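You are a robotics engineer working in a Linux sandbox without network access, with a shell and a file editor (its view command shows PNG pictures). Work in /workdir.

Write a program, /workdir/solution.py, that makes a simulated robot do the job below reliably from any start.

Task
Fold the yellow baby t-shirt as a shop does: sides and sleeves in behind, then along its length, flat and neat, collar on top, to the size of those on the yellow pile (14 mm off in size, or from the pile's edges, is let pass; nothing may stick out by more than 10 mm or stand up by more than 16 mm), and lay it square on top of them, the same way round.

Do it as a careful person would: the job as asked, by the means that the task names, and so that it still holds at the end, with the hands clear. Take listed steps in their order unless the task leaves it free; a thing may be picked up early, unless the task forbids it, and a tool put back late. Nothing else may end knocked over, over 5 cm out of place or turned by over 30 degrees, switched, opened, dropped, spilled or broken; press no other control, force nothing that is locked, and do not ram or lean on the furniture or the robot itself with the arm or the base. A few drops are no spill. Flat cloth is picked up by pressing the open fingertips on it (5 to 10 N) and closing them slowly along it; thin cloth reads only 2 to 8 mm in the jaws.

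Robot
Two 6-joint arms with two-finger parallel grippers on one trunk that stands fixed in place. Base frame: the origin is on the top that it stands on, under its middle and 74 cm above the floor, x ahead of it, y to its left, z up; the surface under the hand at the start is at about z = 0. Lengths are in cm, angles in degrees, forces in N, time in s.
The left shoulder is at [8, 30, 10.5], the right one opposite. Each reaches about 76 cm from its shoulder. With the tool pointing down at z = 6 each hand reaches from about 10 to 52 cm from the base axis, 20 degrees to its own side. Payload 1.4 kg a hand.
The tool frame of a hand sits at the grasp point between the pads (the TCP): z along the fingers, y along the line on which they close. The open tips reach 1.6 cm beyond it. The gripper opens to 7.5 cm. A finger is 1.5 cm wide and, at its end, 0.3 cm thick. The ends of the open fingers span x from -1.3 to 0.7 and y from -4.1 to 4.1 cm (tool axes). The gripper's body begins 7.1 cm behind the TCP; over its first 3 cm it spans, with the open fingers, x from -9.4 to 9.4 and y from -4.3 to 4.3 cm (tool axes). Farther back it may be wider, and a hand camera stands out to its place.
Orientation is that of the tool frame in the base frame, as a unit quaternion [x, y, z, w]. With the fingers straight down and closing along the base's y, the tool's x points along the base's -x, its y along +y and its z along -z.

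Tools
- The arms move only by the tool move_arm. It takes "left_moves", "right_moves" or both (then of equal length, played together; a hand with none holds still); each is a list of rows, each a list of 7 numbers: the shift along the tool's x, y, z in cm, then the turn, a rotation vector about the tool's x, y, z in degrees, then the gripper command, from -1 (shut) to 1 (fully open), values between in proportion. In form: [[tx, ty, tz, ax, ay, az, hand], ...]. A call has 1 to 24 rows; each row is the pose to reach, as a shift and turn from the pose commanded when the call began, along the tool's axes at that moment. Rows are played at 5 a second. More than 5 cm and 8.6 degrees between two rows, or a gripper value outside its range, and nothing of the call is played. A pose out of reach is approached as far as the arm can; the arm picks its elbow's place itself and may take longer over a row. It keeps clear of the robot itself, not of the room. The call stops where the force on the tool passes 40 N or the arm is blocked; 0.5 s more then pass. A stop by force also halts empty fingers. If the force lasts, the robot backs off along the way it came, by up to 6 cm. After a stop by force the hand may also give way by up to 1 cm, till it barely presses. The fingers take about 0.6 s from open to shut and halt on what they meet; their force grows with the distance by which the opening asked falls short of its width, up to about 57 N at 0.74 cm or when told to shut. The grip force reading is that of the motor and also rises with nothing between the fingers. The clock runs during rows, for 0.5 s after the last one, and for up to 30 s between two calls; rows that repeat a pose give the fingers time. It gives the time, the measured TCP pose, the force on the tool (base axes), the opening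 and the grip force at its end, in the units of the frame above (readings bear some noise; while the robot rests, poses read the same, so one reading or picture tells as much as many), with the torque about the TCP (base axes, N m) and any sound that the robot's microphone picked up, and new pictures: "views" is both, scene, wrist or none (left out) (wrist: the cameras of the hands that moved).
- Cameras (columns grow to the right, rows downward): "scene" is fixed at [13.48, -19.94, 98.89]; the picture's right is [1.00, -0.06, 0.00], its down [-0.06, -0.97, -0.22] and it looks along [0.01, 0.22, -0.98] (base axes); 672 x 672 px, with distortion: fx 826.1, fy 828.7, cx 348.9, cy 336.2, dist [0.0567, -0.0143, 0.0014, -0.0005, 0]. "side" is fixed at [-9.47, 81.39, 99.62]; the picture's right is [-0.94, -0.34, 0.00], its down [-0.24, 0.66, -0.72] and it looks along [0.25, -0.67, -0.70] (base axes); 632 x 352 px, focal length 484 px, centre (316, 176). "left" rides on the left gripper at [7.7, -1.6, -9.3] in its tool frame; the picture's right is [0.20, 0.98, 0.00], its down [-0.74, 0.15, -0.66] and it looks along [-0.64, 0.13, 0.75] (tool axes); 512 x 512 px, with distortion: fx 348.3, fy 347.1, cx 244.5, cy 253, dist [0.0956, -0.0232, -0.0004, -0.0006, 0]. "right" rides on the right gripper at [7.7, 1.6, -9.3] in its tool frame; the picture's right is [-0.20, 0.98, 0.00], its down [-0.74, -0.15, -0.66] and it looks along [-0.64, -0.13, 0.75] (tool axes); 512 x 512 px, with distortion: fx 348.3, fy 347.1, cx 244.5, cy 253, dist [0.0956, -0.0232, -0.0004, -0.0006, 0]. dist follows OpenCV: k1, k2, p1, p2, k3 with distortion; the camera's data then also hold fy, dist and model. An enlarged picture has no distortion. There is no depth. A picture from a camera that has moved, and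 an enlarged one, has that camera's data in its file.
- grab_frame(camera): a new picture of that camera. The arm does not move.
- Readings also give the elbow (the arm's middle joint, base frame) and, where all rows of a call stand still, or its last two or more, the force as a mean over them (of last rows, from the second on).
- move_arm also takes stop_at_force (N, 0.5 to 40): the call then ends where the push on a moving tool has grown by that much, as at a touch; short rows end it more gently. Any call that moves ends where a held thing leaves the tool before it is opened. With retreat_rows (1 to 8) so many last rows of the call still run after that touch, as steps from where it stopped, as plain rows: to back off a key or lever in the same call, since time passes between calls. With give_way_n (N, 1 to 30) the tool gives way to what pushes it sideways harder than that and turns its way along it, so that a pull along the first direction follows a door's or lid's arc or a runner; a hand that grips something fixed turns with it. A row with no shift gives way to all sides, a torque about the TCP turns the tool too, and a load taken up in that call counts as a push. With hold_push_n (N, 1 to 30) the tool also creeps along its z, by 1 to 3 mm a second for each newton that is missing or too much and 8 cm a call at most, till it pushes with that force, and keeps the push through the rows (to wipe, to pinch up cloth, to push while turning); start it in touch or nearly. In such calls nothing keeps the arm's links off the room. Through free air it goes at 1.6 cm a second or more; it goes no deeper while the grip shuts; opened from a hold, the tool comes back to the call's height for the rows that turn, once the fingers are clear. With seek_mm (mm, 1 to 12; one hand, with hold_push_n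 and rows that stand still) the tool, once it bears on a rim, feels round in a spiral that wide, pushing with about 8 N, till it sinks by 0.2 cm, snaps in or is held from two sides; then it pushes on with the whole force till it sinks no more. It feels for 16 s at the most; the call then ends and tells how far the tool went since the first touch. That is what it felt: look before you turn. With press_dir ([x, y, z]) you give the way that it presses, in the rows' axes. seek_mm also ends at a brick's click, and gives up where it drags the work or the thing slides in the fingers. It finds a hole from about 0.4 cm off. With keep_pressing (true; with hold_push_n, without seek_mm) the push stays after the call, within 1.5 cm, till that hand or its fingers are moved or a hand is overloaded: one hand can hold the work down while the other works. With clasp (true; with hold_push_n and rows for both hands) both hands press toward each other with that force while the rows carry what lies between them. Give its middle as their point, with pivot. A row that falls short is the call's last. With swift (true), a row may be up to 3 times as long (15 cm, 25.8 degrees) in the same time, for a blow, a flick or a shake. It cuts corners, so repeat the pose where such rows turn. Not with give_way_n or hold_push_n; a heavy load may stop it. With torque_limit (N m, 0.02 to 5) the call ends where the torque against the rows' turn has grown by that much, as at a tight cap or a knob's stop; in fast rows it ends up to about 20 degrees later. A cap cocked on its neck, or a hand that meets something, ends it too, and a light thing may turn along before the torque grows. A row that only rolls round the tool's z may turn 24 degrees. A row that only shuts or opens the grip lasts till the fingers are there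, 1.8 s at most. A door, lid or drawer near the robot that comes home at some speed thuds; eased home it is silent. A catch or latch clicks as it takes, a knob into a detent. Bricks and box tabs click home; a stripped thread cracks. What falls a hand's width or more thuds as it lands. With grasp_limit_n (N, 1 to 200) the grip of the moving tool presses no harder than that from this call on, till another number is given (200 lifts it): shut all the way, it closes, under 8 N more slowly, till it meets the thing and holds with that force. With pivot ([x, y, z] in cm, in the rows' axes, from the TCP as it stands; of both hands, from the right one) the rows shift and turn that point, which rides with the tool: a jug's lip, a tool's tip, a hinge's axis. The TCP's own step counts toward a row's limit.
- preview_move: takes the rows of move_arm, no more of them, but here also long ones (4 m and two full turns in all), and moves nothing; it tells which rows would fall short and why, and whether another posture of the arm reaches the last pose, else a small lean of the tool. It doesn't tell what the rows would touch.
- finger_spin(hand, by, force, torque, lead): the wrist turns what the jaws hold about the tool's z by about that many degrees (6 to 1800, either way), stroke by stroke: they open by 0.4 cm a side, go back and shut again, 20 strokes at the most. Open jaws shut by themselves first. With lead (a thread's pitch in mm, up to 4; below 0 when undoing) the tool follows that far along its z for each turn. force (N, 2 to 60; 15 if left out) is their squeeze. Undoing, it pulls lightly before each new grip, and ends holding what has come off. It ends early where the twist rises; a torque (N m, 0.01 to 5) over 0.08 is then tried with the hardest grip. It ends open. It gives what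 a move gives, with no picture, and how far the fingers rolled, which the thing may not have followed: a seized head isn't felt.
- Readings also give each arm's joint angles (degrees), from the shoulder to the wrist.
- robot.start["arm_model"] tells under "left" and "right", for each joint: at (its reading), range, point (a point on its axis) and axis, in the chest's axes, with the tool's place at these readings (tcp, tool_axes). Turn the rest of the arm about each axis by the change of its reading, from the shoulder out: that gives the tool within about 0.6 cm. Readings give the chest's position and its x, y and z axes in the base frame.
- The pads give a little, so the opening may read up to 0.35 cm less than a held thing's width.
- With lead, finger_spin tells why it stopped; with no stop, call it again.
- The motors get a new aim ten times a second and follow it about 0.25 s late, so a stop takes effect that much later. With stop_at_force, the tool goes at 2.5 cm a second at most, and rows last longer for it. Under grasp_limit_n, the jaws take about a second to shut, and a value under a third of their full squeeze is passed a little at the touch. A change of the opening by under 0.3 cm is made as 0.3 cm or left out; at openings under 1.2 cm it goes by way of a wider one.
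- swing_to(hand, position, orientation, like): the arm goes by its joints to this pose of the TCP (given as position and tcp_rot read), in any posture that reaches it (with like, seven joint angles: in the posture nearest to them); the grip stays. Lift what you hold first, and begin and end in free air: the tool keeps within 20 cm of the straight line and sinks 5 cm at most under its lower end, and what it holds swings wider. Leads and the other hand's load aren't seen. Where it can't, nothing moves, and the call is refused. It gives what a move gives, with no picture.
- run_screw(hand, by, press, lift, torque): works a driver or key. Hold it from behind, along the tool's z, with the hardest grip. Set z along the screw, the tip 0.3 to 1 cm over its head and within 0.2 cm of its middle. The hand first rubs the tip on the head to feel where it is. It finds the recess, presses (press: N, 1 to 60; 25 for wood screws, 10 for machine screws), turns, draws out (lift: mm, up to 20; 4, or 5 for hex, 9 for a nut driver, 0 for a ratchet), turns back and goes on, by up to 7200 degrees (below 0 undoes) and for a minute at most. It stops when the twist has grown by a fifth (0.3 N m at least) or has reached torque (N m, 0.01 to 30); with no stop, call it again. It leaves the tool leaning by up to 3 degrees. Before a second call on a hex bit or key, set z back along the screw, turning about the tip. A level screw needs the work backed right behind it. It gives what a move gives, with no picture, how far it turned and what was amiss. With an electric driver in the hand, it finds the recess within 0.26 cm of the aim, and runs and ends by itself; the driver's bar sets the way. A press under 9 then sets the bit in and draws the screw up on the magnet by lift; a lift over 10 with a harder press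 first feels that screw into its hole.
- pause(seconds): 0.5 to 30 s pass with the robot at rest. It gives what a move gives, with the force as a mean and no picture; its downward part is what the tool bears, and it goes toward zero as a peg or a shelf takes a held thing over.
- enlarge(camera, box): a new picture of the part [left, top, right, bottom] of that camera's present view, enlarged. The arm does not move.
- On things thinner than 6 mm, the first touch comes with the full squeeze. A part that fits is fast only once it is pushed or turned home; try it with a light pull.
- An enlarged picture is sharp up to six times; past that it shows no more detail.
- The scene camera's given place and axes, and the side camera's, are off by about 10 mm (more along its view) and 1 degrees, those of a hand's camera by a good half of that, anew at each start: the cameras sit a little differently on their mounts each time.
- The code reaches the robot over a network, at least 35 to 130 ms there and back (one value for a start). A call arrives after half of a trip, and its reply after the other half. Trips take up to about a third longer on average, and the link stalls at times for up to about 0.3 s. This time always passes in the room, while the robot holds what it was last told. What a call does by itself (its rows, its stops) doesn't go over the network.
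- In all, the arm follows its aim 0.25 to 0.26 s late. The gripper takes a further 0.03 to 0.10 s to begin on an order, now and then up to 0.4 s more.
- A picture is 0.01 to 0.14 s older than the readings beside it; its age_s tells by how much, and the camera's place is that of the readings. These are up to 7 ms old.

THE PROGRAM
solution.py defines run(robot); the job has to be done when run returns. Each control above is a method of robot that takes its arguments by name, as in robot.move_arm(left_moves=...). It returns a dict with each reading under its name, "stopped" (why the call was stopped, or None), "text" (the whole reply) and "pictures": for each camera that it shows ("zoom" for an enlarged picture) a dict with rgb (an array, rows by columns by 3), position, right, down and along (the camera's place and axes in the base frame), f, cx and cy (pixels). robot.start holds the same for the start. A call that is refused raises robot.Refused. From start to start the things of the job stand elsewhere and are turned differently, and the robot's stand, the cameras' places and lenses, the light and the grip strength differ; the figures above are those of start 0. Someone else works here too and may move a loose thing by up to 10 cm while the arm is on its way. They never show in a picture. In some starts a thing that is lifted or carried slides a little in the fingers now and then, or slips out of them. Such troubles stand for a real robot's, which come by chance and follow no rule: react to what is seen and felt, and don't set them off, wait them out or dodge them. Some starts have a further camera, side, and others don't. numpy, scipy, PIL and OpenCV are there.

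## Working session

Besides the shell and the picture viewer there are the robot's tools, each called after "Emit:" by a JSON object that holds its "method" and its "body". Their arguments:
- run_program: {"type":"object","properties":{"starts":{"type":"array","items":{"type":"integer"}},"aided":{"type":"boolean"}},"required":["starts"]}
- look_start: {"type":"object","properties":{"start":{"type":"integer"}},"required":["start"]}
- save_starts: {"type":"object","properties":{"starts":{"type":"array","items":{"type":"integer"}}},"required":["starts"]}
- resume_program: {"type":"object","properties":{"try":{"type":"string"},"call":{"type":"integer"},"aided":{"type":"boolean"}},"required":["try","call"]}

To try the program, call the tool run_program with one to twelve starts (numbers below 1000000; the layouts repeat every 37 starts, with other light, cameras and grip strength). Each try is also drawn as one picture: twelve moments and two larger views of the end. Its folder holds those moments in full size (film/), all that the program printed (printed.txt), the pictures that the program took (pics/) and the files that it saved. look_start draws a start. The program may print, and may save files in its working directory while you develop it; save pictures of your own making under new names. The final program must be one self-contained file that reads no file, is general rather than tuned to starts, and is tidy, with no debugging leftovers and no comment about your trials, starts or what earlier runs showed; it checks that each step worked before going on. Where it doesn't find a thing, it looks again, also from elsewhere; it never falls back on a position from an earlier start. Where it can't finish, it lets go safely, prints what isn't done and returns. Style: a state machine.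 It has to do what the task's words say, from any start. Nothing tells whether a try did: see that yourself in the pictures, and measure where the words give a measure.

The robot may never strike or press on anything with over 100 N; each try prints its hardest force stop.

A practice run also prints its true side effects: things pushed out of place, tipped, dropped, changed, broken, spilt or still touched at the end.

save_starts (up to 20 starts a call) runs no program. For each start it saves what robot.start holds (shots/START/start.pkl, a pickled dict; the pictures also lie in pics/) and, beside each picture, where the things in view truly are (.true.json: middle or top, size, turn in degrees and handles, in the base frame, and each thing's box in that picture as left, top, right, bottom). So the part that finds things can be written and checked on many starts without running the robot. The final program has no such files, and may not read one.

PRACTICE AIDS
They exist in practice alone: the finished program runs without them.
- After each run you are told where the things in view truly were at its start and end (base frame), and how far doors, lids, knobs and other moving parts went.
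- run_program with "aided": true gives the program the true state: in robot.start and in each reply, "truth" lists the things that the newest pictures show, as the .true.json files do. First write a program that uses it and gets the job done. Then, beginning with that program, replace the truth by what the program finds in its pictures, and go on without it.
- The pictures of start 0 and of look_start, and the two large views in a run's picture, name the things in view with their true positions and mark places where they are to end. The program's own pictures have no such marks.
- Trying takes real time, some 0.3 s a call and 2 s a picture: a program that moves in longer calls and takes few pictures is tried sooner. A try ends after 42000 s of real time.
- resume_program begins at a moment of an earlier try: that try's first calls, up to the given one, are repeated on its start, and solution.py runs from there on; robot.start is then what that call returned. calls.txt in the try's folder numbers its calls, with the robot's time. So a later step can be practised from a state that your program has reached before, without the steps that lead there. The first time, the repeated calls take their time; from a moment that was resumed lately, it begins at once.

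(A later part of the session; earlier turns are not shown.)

View /workdir/tmp/a.jpg

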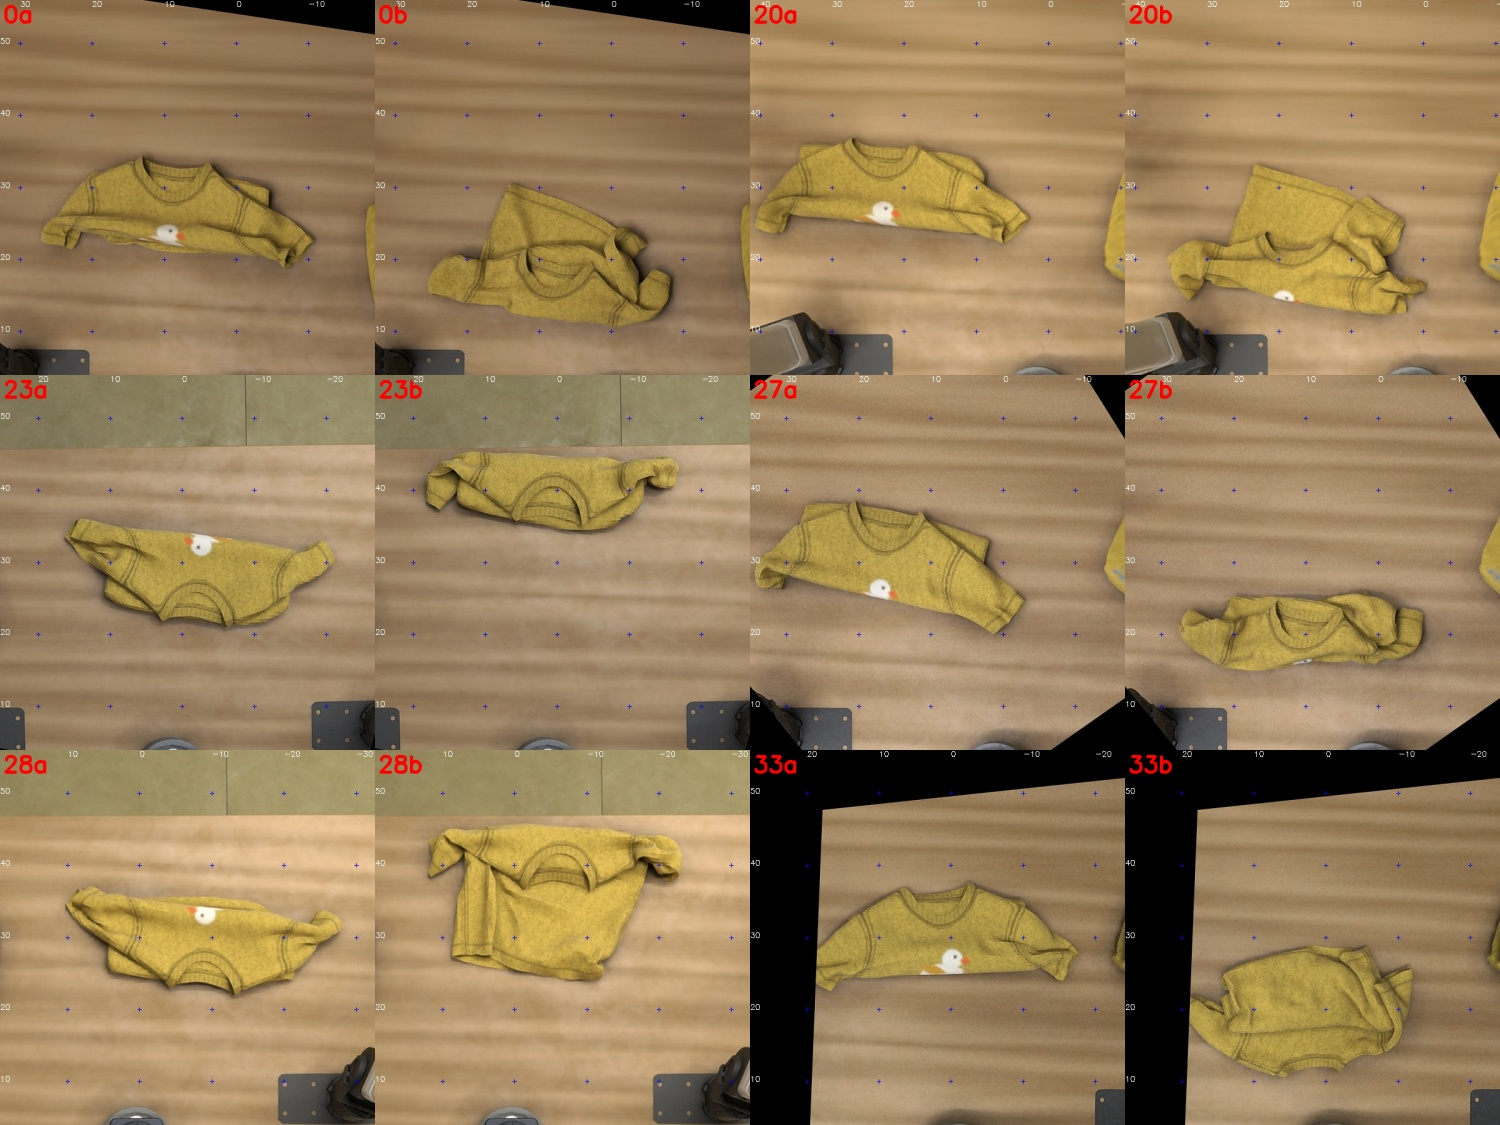

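```bash
cd /workdir && ls && cat src/motion.py
```

```text
dev
pics
runs
shots
solution.py
src
start0
tmp
import cv2
import numpy as np
from scipy import ndimage, optimize
from scipy.spatial.transform import Rotation

HANDS = ("left", "right")
SIDE = {"left": 1, "right": -1}
OTHER = {"left": "right", "right": "left"}


class Trouble(Exception):
    """A step did not go as it should."""


# ---------------------------------------------------------------- geometry

def heading(degrees):
    angle = np.radians(degrees)
    return np.stack([np.cos(angle), np.sin(angle)], -1)


def bearing(vector):
    vector = np.asarray(vector)
    return np.degrees(np.arctan2(vector[..., 1], vector[..., 0]))


def wrap(degrees, period=360):
    return (degrees + period / 2) % period - period / 2


def unit(vector):
    return np.asarray(vector) / max(np.linalg.norm(vector), 1e-9)


def at(point, height):
    return np.array([point[0], point[1], height], float)


def distance(a, b):
    return float(np.linalg.norm(np.subtract(a, b)))


# ---------------------------------------------------------------- arms

DOWN = Rotation.from_quat([0, 1, 0, 0])
TIP = np.array([0, 0, 1.6])
# Balls (x, y, z, radius) round the left hand, from its fingertips, in tool axes.
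HAND_BALLS = np.array([[-.5, 3, -4.6, 2.5], [-.5, -3, -4.6, 2.5], [-7, 3.5, -9, 2.5], [-7, -3.5, -9, 2.5],
                       [-2.5, 0, -10, 4], [8.7, -1.8, -12.4, 1.6], [-4.6, 0, -17, 4.2]])
RADII = np.r_[HAND_BALLS[:, 3], 4, 5.2, 3.8, 3.8, 7]
# Capsules (end, end, radius) round the left half of the robot's fixed parts.
BODY = (((.8, 0, 0), (-.3, 0, 5.7), 5.4), ((-.3, 0, 5.7), (-9, 0, 39), 3.2),
        ((6, 30, 0), (6, 30, 11.8), 6.5), ((5.5, 23.6, 3.5), (5.5, 36.4, 3.5), 5.4))
FARTHEST_X = 55.5


def tool_rotation(turns):
    """Tool orientations from rows of (yaw, lean of the fingers along x, along y)."""
    yaw, along_x, along_y = np.radians(np.atleast_2d(turns)).T
    zero = 0 * yaw
    return (Rotation.from_rotvec(np.c_[along_y, -along_x, zero])
            * Rotation.from_rotvec(np.c_[zero, zero, yaw]) * DOWN)


def tool_turns(rotation):
    """The inverse of tool_rotation."""
    fingers = rotation.apply([0, 0, 1])
    lean = np.degrees(np.arccos(np.clip(-fingers[2], -1, 1))) * unit(fingers[:2])
    upright = (tool_rotation([0, *lean])[0] * DOWN.inv()).inv() * rotation
    return np.r_[bearing(-upright.apply([1, 0, 0])), lean]


def body_gap(balls):
    centres = balls[:, :9].copy()
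    centres[..., 1] = np.abs(centres[..., 1])
    gap = np.inf
    for start, end, radius in BODY:
        axis = np.subtract(end, start)
        share = np.clip((centres - start) @ axis / (axis @ axis), 0, 1)
        apart = np.linalg.norm(centres - start - share[..., None] * axis, axis=-1)
        gap = np.minimum(gap, (apart - radius - RADII[:9]).min(-1))
    return gap


def arm_gap(balls, others):
    squares = (balls ** 2).sum(-1)[..., None] + (others ** 2).sum(-1) - 2 * balls @ others.T
    return (np.sqrt(np.maximum(squares, 0)) - RADII[:, None] - RADII).min((-1, -2))


class Arm:
    """Closed-form kinematics of one arm."""

    def __init__(self, model, chest):
        joints = [0, 1, 3, 4, 5, 6]
        point, axis = np.array(model["point"]) + chest, np.array(model["axis"])
        axes = np.array(model["tool_axes"]).T
        tip = np.array(model["tcp"]) + chest + axes @ TIP
        wrist = point[6] + axis[6] * ((point[5] - point[6]) @ axis[6])
        self.range = np.array(model["range"])[joints]
        self.base = point[0][:2]
        self.wrist = axes.T @ (wrist - tip) * [1, 0, 1]
        chain = np.array([[distance(p[:2], self.base), p[2]] for p in (point[1], point[3], point[4], wrist)])
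        self.shoulder, self.links = chain[0], np.linalg.norm(np.diff(chain, axis=0), axis=1)
        self.sign = np.round([axis[0][2], 1, 1, 1, axis[5][0], axis[6][2]])
        self.zero = np.zeros(6)
        self.zero = np.array(model["at"])[joints] - self.solve(tip, axes[None])[0][0]

    def radial(self, point):
        return bearing(np.asarray(point)[..., :2] - self.base)

    def solve(self, tip, axes):
        """Joint angles, their least margin to a limit, and the balls round the arm."""
        upper, fore, last = self.links
        wrist = tip + axes @ self.wrist
        reach = np.linalg.norm(wrist[:, :2] - self.base, axis=1)
        out = (wrist[:, :2] - self.base) / reach[:, None]
        fingers = axes[:, :, 2]
        sideways = fingers[:, 1] * out[:, 0] - fingers[:, 0] * out[:, 1]
        pitch = np.arctan2(fingers[:, 2], (fingers[:, :2] * out).sum(1))
        pitch -= 2 * np.pi * (pitch > np.pi / 2)
        knuckle = np.c_[reach - last * np.cos(pitch), wrist[:, 2] - last * np.sin(pitch)]
        span = knuckle - self.shoulder
        cosine = ((span ** 2).sum(1) - upper ** 2 - fore ** 2) / (2 * upper * fore)
        bend = np.arccos(np.clip(cosine, -1, 1))
        rise = np.arctan2(span[:, 1], span[:, 0]) + np.arctan2(fore * np.sin(bend), upper + fore * np.cos(bend))
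        normal = np.c_[-np.sin(pitch)[:, None] * out, np.cos(pitch)]
        roll = np.arctan2(-(axes[:, :, 1] * normal).sum(1), -(axes[:, :, 0] * normal).sum(1))
        angles = np.degrees(np.c_[np.arctan2(out[:, 1], out[:, 0]), -rise, bend, rise - bend - pitch,
                                  np.arcsin(np.clip(sideways, -1, 1)), roll]) * self.sign + self.zero
        margin = np.minimum(angles - self.range[:, 0], self.range[:, 1] - angles).min(1)
        margin = np.minimum.reduce([margin, 300 * (.995 - np.abs(cosine)), 4 * (reach - 5)])
        elbow = self.shoulder + upper * np.c_[np.cos(rise), np.sin(rise)]
        elbow, knuckle = (np.c_[self.base + p[:, :1] * out, p[:, 1]] for p in (elbow, knuckle))
        hand = tip + (axes @ (HAND_BALLS[:, :3] * [1, np.sign(self.base[1]), 1]).T).transpose(0, 2, 1)
        links = [wrist + 6 * normal, knuckle, .7 * knuckle + .3 * elbow, .4 * knuckle + .6 * elbow, elbow]
        return angles, margin, np.concatenate([hand, np.stack(links, 1)], 1)


# ---------------------------------------------------------------- planning and moving

# Weights on straying from the wished yaw, lean along the jaws' line, and lean across it.
FREE, HOLD, TOUCH = (0, .1, .1), (1, .4, .4), (4, 40, 2)
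YAW_STEPS, LEAN_STEPS = np.arange(-180, 180, 15.), np.arange(-40, 41, 8.)
STRAYS = np.stack(np.meshgrid(YAW_STEPS, LEAN_STEPS, LEAN_STEPS, indexing="ij"), -1)


class Stop:
    """A place on a hand's path: fingertips, the line the jaws close on, and the fingers' lean."""

    def __init__(self, tip, jaws=None, firm=FREE, lean=(0, 0), speed=22):
        self.tip, self.lean = np.array(tip, float), np.array(lean, float)
        self.jaws, self.firm, self.speed = jaws, firm, speed


class Plan:
    """Nodes (tip, yaw, lean) for each hand; marks are the nodes of the stops."""

    def __init__(self, nodes, speeds, marks, cost, clash):
        self.nodes, self.speeds, self.marks, self.cost, self.clash = nodes, speeds, marks, cost, clash
        self.done = 0

    @property
    def feasible(self):
        return self.clash < 1.5


class Motion:
    """Plans hand orientations that keep the arms clear, and plays the paths."""

    def __init__(self, robot):
        self.robot, self.reading = robot, robot.start
        chest = np.array(robot.start["chest position"])
        self.arm = {h: Arm(robot.start["arm_model"][h], chest) for h in HANDS}
        self.aim = {h: self.measured(h) for h in HANDS}
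        self.grip = {h: self.opening(h) for h in HANDS}
        self.pile = None

    def tip(self, hand):
        rotation = Rotation.from_quat(self.reading[hand + "_tcp_rot"])
        return np.array(self.reading[hand + "_position"]) + rotation.apply(TIP)

    def opening(self, hand):
        return self.reading[hand + "_opening"]

    def measured(self, hand):
        return np.r_[self.tip(hand), tool_turns(Rotation.from_quat(self.reading[hand + "_tcp_rot"]))]

    def balls(self, hand, node):
        return self.arm[hand].solve(node[:3], tool_rotation(node[3:]).as_matrix())[2][0]

    def plan(self, paths):
        """paths gives equally many stops for each hand that moves."""
        steps, marks = [], []
        for i in range(len(next(iter(paths.values())))):
            count = 1
            for hand, path in paths.items():
                way = distance(path[i].tip, path[i - 1].tip if i else self.aim[hand][:3])
                free = FREE in (path[i].firm, path[max(i - 1, 0)].firm)
                count = max(count, int(np.ceil(way / 5)), 4 * (free and (i == 0 or way > 8)))
            steps.append(count)
            marks.append(sum(steps))
        wishes = {h: self.wishes(h, path, marks) for h, path in paths.items()}
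        options = {h: [self.options(h, *node) for node in zip(*wishes[h])] for h in paths}
        balls = {h: [self.balls(h, self.aim[h])] * marks[-1] if h not in paths else None for h in HANDS}
        best = None
        for first in paths:
            nodes, costs, trial = {}, {}, dict(balls)
            for hand in (first, OTHER[first], first) if len(paths) == 2 else (first,):
                nodes[hand], trial[hand], costs[hand] = self.search(
                    hand, wishes[hand][0], options[hand], trial[OTHER[hand]])
            cost, clash = sum(c[0] for c in costs.values()), max(c[1] for c in costs.values())
            if best is None or cost < best.cost:
                speeds = np.repeat([stop.speed for stop in paths[first]], steps)
                best = Plan(nodes, speeds, marks, cost, clash)
            if clash <= 0:
                break
        return best

    def wishes(self, hand, path, marks):
        """The wished node, and its weights, at each step of the path."""
        arm, start, steps = self.arm[hand], self.aim[hand], np.arange(1, marks[-1] + 1)
        stops = np.array([np.r_[start[:3], start[4:]]] + [
            np.r_[s.tip, s.lean + np.clip(2 * (s.tip[2] - 13), 0, 50) * heading(arm.radial(s.tip))] for s in path])
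        nodes = np.array([np.interp(steps, [0] + marks, column) for column in stops.T]).T
        places, yaws = [0], [start[3]]
        for stop, mark in zip(path, marks):
            if stop.jaws is not None or mark == marks[-1]:
                yaw = arm.radial(stop.tip) if stop.jaws is None else stop.jaws + 90
                places.append(mark)
                yaws.append(yaws[-1] + wrap(yaw - yaws[-1], 180))
        firm = np.array([FREE] + [stop.firm for stop in path])
        ahead = np.searchsorted(marks, steps) + 1
        weights = np.where(np.isin(steps, marks)[:, None], firm[ahead], np.minimum(firm[ahead], firm[ahead - 1]))
        return np.insert(nodes, 3, np.interp(steps, places, yaws), axis=1), weights

    def options(self, hand, node, weights):
        """Cost, clearance and balls of every orientation near the wished one."""
        strays = STRAYS.reshape(-1, 3)
        _, margin, balls = self.arm[hand].solve(node[:3], tool_rotation(node[3:] + strays).as_matrix())
        usable = np.flatnonzero(margin >= min(-3, np.sort(margin)[-30]))
        strays, balls = strays[usable], balls[usable]
        under = balls[:, 2:, 2] - RADII[2:]
        if self.pile is not None:
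            beside = np.linalg.norm(balls[:, 2:, :2] - self.pile[:2], axis=-1) - RADII[2:] - 11
            under = np.minimum(under, np.maximum(beside, under - self.pile[2]))
        gap = np.minimum.reduce([body_gap(balls), under.min(1) + .5, (margin[usable] - 1) / 2,
                                 FARTHEST_X - (balls[..., 0] + RADII).max(1) + 1.5])
        along = (strays[:, 1:] * heading(node[3] + strays[:, 0] + 90)).sum(1)
        across = (strays[:, 1:] ** 2).sum(1) - along ** 2
        cost = (weights[0] * (wrap(strays[:, 0], 180) / 20) ** 2 + (weights[1] * along ** 2 + weights[2] * across) / 400
                + .1 * (wrap(node[3] + strays[:, 0] - self.arm[hand].radial(node)) / 90) ** 2)
        return usable, cost, gap, balls

    def search(self, hand, wishes, options, others):
        """The cheapest smooth chain of orientations, by dynamic programming."""
        yaw_change = np.abs(wrap(YAW_STEPS[:, None] - YAW_STEPS))
        lean_cost = ((LEAN_STEPS[:, None] - LEAN_STEPS) / 16) ** 2
        changes = ((yaw_change / 45) ** 2 + 1e4 * (yaw_change > 60), lean_cost, lean_cost)
        total = np.full(STRAYS.shape[:3], 1e6)
        total[tuple(np.array(total.shape) // 2)] = 0
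        tables, gaps = [], []
        for k, (usable, cost, gap, balls) in enumerate(options):
            if others is not None:
                gap = np.minimum(gap, arm_gap(balls, others[k]) - .5)
            for axis, change in enumerate(changes):
                total = np.moveaxis((np.moveaxis(total, axis, -1)[..., None] + change).min(-2), -1, axis)
            own = np.full(total.size, 1e5)
            own[usable] = cost + 4 * np.maximum(0, 1.5 - gap) ** 2
            total = total + own.reshape(total.shape)
            tables.append(total)
            gaps.append(gap)
        nodes, balls, clash, onward = [], [], -np.inf, 0
        for k in reversed(range(len(options))):
            best = np.argmin(tables[k] + onward)
            i, j, m = np.unravel_index(best, total.shape)
            onward = changes[0][i][:, None, None] + changes[1][j][:, None] + changes[2][m]
            option = min(np.searchsorted(options[k][0], best), len(gaps[k]) - 1)
            nodes.insert(0, wishes[k] + np.r_[0, 0, 0, STRAYS[i, j, m]])
            balls.insert(0, options[k][3][option])
            clash = max(clash, -gaps[k][option] if options[k][0][option] == best else 99)
        nodes = np.array([self.aim[hand]] + nodes)
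        nodes[:, 3] = np.degrees(np.unwrap(np.radians(nodes[:, 3])))
        return nodes, balls, (total.min(), clash)

    def play(self, plan, upto=-1, **options):
        """Go on along a plan up to one of its stops."""
        if not plan.feasible:
            raise Trouble("no clear path for the arms")
        first, last = plan.done, plan.marks[upto]
        nodes = {h: np.vstack([self.aim[h], n[first + 1:last + 1]]) for h, n in plan.nodes.items()}
        rows = np.full(last - first, 1e-3)
        for n in nodes.values():
            change = np.diff(n, axis=0)
            rows = np.maximum.reduce([rows, np.linalg.norm(change[:, :3], axis=1) * 5 / plan.speeds[first:last],
                                      np.linalg.norm(change[:, 3:], axis=1) / 7.5])
        clock = np.r_[0, np.cumsum(rows)]
        ends = clock[[0] + [m - first for m in plan.marks if first < m <= last]]
        times = np.concatenate([np.linspace(a, b, int(np.ceil(b - a)) + 1)[1:] for a, b in zip(ends, ends[1:])])
        plan.done = last
        self.send({h: np.array([np.interp(times, clock, c) for c in n.T]).T for h, n in nodes.items()}, **options)

    def go(self, paths, **options):
        self.play(self.plan(paths), **options)

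    def shift(self, shifts, rows=1, **options):
        """A short straight move with the orientation kept."""
        self.send({h: self.aim[h] + np.linspace(0, np.r_[by, 0, 0, 0], rows + 1)[1:] for h, by in shifts.items()},
                  **options)

    def send(self, nodes, opening=None, over=1, views="none", **options):
        """Play nodes as rows; the jaws go to the opening over the first rows."""
        count = len(next(iter(nodes.values())))
        for start in range(0, count, 24):
            moves, grips = {}, {}
            for hand, n in nodes.items():
                n, back = n[start:start + 24], tool_rotation(self.aim[hand][3:])[0].inv()
                rotation = tool_rotation(n[:, 3:])
                shift = back.apply(n[:, :3] - rotation.apply(TIP) - self.aim[hand][:3]) + TIP
                grips[hand] = np.interp(np.arange(len(n)) + 1, [0, over],
                                        [self.grip[hand], self.grip[hand] if opening is None else opening])
                moves[hand + "_moves"] = np.c_[shift, (back * rotation).as_rotvec(degrees=True),
                                               np.clip(grips[hand] / 3.75 - 1, -1, 1)].tolist()
            try:
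                self.reading = self.robot.move_arm(**moves, **options, views=views if start + 24 >= count else "none")
            except self.robot.Refused as refusal:
                raise Trouble(f"move refused: {refusal}")
            halted = self.reading["stopped"] or ("out of reach" in self.reading["text"] and "a pose is out of reach")
            for hand, n in nodes.items():
                self.aim[hand] = self.measured(hand) if halted else n[start:start + 24][-1].copy()
                self.grip[hand] = grips[hand][-1]
            if halted:
                raise Trouble(halted)
```

```bash
cd /workdir && cat dev/h.py && cat dev/p.py && cat dev/grid.py && cat solution.py
```

```text
"""dev harness round src/motion.py"""
import sys,os,time,pickle; sys.path[:0]=['/workdir/src','/workdir/dev']
from motion import *
from lib import project,topview,rigid2
from tv import grid
A=np.array
REF=[[21.0, 5.8, 0.2], [18.4, 2.6, 0.2], [28.9, -4.2, 0.2], [13.4, -1.0, 1.2],[16.7, 9.4, 0.3]]
def startno(): return int(os.getcwd().split('start')[-1].split('_')[0]) if 'start' in os.getcwd() else 0
def variant():
    import fcntl
    with open('/workdir/tmp/queue','r+') as f:
        fcntl.flock(f,fcntl.LOCK_EX); L=f.read().split('\n'); f.seek(0); f.truncate(); f.write('\n'.join(L[1:]))
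    print('variant',L[0]); return eval('dict('+L[0]+')')
class Proxy:
    def __init__(s,robot): s._r=robot; s.start=robot.start; s.Refused=robot.Refused; s.calls=0; s.truth=robot.start.get('truth')
    def __getattr__(s,n):
        def f(**k):
            r=getattr(s._r,n)(**k); s.calls+=1
            if r.get('truth'): s.truth=r['truth']
            return r
        return f
class Dev(Motion):
    def __init__(s,robot,state=None):
        s.f=open('log.txt','w',buffering=1); s.t0=time.time(); s.mem={}; s.start=startno(); s.tag=''
        if not state: return super().__init__(Proxy(robot))
        s.robot=Proxy(robot); d=pickle.load(open('/workdir/runs/'+state+'.pkl','rb')); s.robot.calls,s.robot.truth=d.pop('calls'),d.pop('truth'); s.__dict__.update(d)
    def log(s,*a): print(*a,file=s.f)
    def save(s,name):
        s.log('SAVE',name,s.robot.calls); pickle.dump(dict({k:getattr(s,k) for k in('arm','aim','grip','reading','mem','pile')},calls=s.robot.calls,truth=s.robot.truth),open(name+'.pkl','wb'))
    def things(s): t=s.robot.truth; return t['things'] if isinstance(t,dict) else t
    def shirt(s): return next((x for x in s.things() if x['name'].startswith('yellow baby')),None)
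    def plan(s,paths):
        t=time.process_time(); p=super().plan(paths); s.log(f'  plan cost={p.cost:.1f} clash={p.clash:.1f} cpu={time.process_time()-t:.1f}'); return p
    def send(s,nodes,**k):
        try: super().send(nodes,**k)
        except Trouble as e: s.log('TROUBLE',e,[l for l in s.reading['text'].split('\n') if 'reach' in l]); raise
        finally:
            s.log(f"{s.tag} #{s.robot.calls} t={s.reading['time_s']} w={time.time()-s.t0:.0f}",*[f"| {h[0]} {s.tip(h).round(1)} d={(s.tip(h)-s.aim[h][:3]).round(1)} {s.aim[h][3:].round()} o={s.opening(h)}" for h in nodes])
    def cam(s,c):
        if c not in s.mem: s.mem[c]={k:v for k,v in s.robot.grab_frame(camera=c)['pictures'][c].items() if k!='rgb'}
        return s.mem[c]
    def zoom(s,name,c,half=24,z=0):
        cam=s.cam('scene'); u=project(cam,A([[c[0]+i*half,c[1]+j*half,z] for i in(-1,1) for j in(-1,1)])); m=project(cam,at(c,z))[0]; r=min(335,np.linalg.norm(u[0]-u[1])*.58)
        m=np.clip(m,r,672-r); p=s.robot.enlarge(camera='scene',box=[int(v) for v in(*(m-r),*(m+r))])['pictures']['zoom']
        x,y,res=(c[0]-half,c[0]+half),(c[1]-half,c[1]+half),300/half
        cv2.imwrite(name+'.jpg',grid(topview(p,z,x,y,res),x,y,res)[...,::-1])
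        x=s.shirt() if s.robot.truth else None
        if x: s.log('   truth',name,*[f'{k}={x[k]}'.replace(' ','') for k in('centre','top_z','own_corners','neck','lies_open','corners') if k in x])
    def sideview(s,name,c,half=15):
        cam=s.cam('side'); m=project(cam,A(c,float))[0]; r=min(170,half*cam['f']/distance(c,cam['position'])); m=np.clip(m,r,[632-r,352-r])
        cv2.imwrite(name+'.jpg',cv2.resize(s.robot.enlarge(camera='side',box=[int(v) for v in(*(m-r),*(m+r))])['pictures']['zoom']['rgb'],(600,600))[...,::-1])
    def approach(s,tracks,z=-.8):
        """tracks: hand -> [(point,jaws), stops...]"""
        paths={}
        for h,t in tracks.items():
            p,j=t[0]
            paths[h]=[Stop(at(p,9),j),Stop(at(p,2.5),j,TOUCH),Stop(at(p,z),j,TOUCH,speed=9)]+list(t[1:])
        return s.plan(paths)
    def pinch(s,plan,op=4,over=1):
        hands=list(plan.nodes); s.tag='down'; s.play(plan,2,opening=op); todo=hands
        for k in range(3):
            s.tag='close'; s.shift({h:[0,0,-.03*(over>1)*over] for h in todo},rows=over,opening=0,over=over)
            s.log('PINCH',k,over,*[(h,s.opening(h)) for h in todo])
            todo=[h for h in todo if s.opening(h)<.1]
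            if not todo: return
            s.tag='retry'; s.shift({h:[0,0,3.5] for h in todo},rows=2); s.shift({h:[0,0,0] for h in todo},opening=op+1); s.shift({h:[0,0,-3.7] for h in todo},rows=3)
        raise Trouble('pinch')
    def release(s,op=3,hands=HANDS):
        s.tag='open'; s.shift({h:[0,0,0] for h in hands},opening=op)
    def park(s,hands=HANDS,up=7):
        s.tag='park'; s.go({h:[Stop(s.aim[h][:3]+[0,0,up],s.aim[h][3]+90,HOLD),Stop([27,SIDE[h]*42,14],None)] for h in hands})
from h import *
LAY=pickle.load(open('/workdir/tmp/lay.pkl','rb'))
def setup(b):
    sh=b.shirt(); T,th=rigid2(REF,sh['own_corners']+[sh['neck']]); L=LAY[b.start%37]
    d=1 if abs(th)>90 else -1; py=L['pile'][1]; b.pile=at(L['pile'],6)
    b.mem.update(d=d,yc=min(0,py-33) if d>0 else max(0,py+33),pile=L['pile'],pyaw=L['yaw'])
    return T,th
def pass1(b,T,th,end_jaws=0,zr=1.5,shake=0,dry=False):
    d,yc=b.mem['d'],b.mem['yc']; cuffs=[(T([32,-3.6]),40+th),(T([11.6,-.7]),th)]
    cuffs=dict(zip(HANDS,cuffs if d>0 else cuffs[::-1])); x0,x1=(16,38) if d>0 else (46,23)
    tr={}
    for h,(p,j) in cuffs.items():
        y=lambda w:yc+SIDE[h]*w
        mid=.5*p+.5*A([26 if d>0 else 32,y(16)])
        tr[h]=[(p,j),Stop(at(p,5),j,HOLD),Stop(at(mid,15),None),Stop([26 if d>0 else 36,y(17.7),28],None),Stop([x0,y(17.5),22],end_jaws),Stop([x0+d*6,y(17.7),11],end_jaws,HOLD),Stop([x1-d*3,y(17.7),3],end_jaws,HOLD),Stop([x1,y(17.7),zr],end_jaws,HOLD)]
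    plan=b.approach(tr)
    if dry: return plan
    b.pinch(plan); b.tag='lay'; b.play(plan,5)
    if shake:
        b.send({h:b.aim[h]+np.outer([1,1,0,0,1,1,0,0,0,0],[4.5,0,0,0,0,0]) for h in HANDS})
    b.play(plan); b.release(3.5); b.park()
def page(b,over=15,lift=0,op=4,zr=1.0,inset=(1.8,1.3),dry=False):
    d,yc=b.mem['d'],b.mem['yc']; sh=b.shirt(); C=A(sh['own_corners'])[:,:2]
    hem=sorted(C[:2],key=lambda p:-p[1]); lat=unit(hem[0]-hem[1]); up=A([lat[1],-lat[0]])*d
    G={h:hem[i]+up*inset[0]-SIDE[h]*lat*inset[1] for i,h in enumerate(HANDS)}; m=(G['left']+G['right'])/2
    R=19.5; crease=m+up*R; w=distance(*G.values())/2+.2; xe=10.5 if d>0 else 49
    tr={}
    for h in HANDS:
        s=SIDE[h]*lat*w
        arc=lambda a,e=0:at(crease+s-up*(R+e)*np.cos(np.radians(a)),zr+(R+e)*np.sin(np.radians(a)))
        back=lambda a,e=0:A([xe+d*(1.5+R-(R+e)*np.cos(np.radians(a))),yc+SIDE[h]*w,zr+(R+e)*np.sin(np.radians(a))]); j=bearing(lat)
        tr[h]=[(G[h],j)]+[Stop(arc(a,e),j,HOLD) for a,e in((30,0),(60,0),(90,lift/2),(90+over,lift))]+[Stop(back(a,e),90,HOLD) for a,e in((80,lift),(55,lift/3),(25,0),(0,1.5))]
    plan=b.approach(tr)
    if dry: return plan
    b.pinch(plan,op); b.tag='page'; b.play(plan); b.release(3); b.park()
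def safe(f):
    def run(robot):
        try: f(robot)
        except Trouble as e: print('TROUBLE',e)
    return run
def pass1b(b,T,th,end_jaws=0,zt=10.5,back=10,dry=False):
    d,yc=b.mem['d'],b.mem['yc']; cuffs=[(T([32,-3.6]),40+th),(T([11.6,-.7]),th)]
    cuffs=dict(zip(HANDS,cuffs if d>0 else cuffs[::-1])); x0=33 if d>0 else 24
    tr={}
    for h,(p,j) in cuffs.items():
        y=lambda w:yc+SIDE[h]*w
        mid=.5*p+.5*A([28,y(16)])
        tr[h]=[(p,j),Stop(at(p,5),j,HOLD),Stop(at(mid,15),None),Stop([x0,y(17.7),26],None),Stop([x0-d*3,y(17.7),20],end_jaws),Stop([x0-d*14,y(17.7),zt+2],end_jaws,HOLD),
          Stop([x0-d*14,y(17.7),zt],end_jaws,HOLD,speed=8),Stop([x0-d*(14-back*.7),y(17.7),zt*.6],end_jaws,HOLD,speed=15),Stop([x0-d*(14-back*1.2),y(17.7),2.5],end_jaws,HOLD,speed=15)]
    plan=b.approach(tr)
    if dry: return plan
    b.pinch(plan); b.tag='lay'; b.play(plan); b.release(3.5); b.park()
def shoulders(b,G,jaws,op=4,zr=1.2,flip=True,top=32,x1=None,dry=False):
    d,yc=b.mem['d'],b.mem['yc']; w=distance(*G.values())/2+.3; x1=x1 or (41 if d>0 else 17); tr={}
    for h in HANDS:
        y=yc+SIDE[h]*w; p=G[h]; x0=x1-d*(28 if top>25 else 14)
        tr[h]=[(p,jaws[h]),Stop(at(p,6),jaws[h],HOLD),Stop([.5*p[0]+.5*x0,y,top*.75],0,FREE),Stop([x0+d*3,y,top],0,FREE),Stop([x0,y,top-2],0,FREE),Stop([x0+d*abs(x1-x0)*.55,y,top*.55],0,HOLD),Stop([x1-d*3,y,4],0,HOLD),Stop([x1,y,zr],0,HOLD,speed=12)]
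    plan=b.approach(tr)
    if dry: return plan
    b.pinch(plan,op); b.tag='shoulders'; b.play(plan); b.release(3); b.park()
def shoulder_points(b):
    sh=b.shirt(); C=sorted(A(sh['own_corners'])[2:,:2],key=lambda p:-p[1]); n=A(sh['neck'][:2]); lat=unit(C[0]-C[1])
    return {h:n+unit(C[i]-n)*10.5 for i,h in enumerate(HANDS)},{h:bearing(lat)+90 for h in HANDS}
import sys,cv2,numpy as np,glob
# grid.py RUN name1 name2 ... : one tile per start and name
import os
runs=sorted(glob.glob(f'/workdir/runs/{sys.argv[1]}*'),key=lambda r:int(r.split('start')[-1].split('_')[0])); names=sys.argv[2:]
T=[]
for r in runs:
    for n in names:
        f=f'{r}/{n}.jpg'
        im=cv2.imread(f) if os.path.exists(f) else np.zeros((560,700,3),np.uint8)
        cv2.putText(im,r.split('start')[-1]+n,(5,35),0,1.2,(0,0,255),3); T.append(im)
H=max(i.shape[0] for i in T);Wd=max(i.shape[1] for i in T)
T=[np.pad(i,((0,H-i.shape[0]),(0,Wd-i.shape[1]),(0,0))) for i in T]
best=min([c for c in range(1,len(T)+1) if c%len(names)==0 or len(runs)==1],key=lambda c:max(c*Wd/1.3,-(-len(T)//c)*H))
T+=[0*T[0]]*(-len(T)%best)
im=np.vstack([np.hstack(T[i:i+best]) for i in range(0,len(T),best)])
s=min(1,float(os.environ.get('W',1500))/im.shape[1],float(os.environ.get('W',1500))*.8/im.shape[0]); cv2.imwrite('/workdir/tmp/a.jpg',cv2.resize(im,None,fx=s,fy=s,interpolation=cv2.INTER_AREA))
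import sys; sys.path.insert(0,'/workdir/dev')
from p import *
@safe
def run(robot):
    b=Dev(robot); i=[0,20,27,33,23,28].index(b.start)
    T,th=setup(b); c=[30,b.mem['yc']]
    pass1b(b,T,th); b.zoom('a',c,26); b.save('s1')
    shoulders(b,*shoulder_points(b)); b.zoom('b',c,26); b.save('s2')
```

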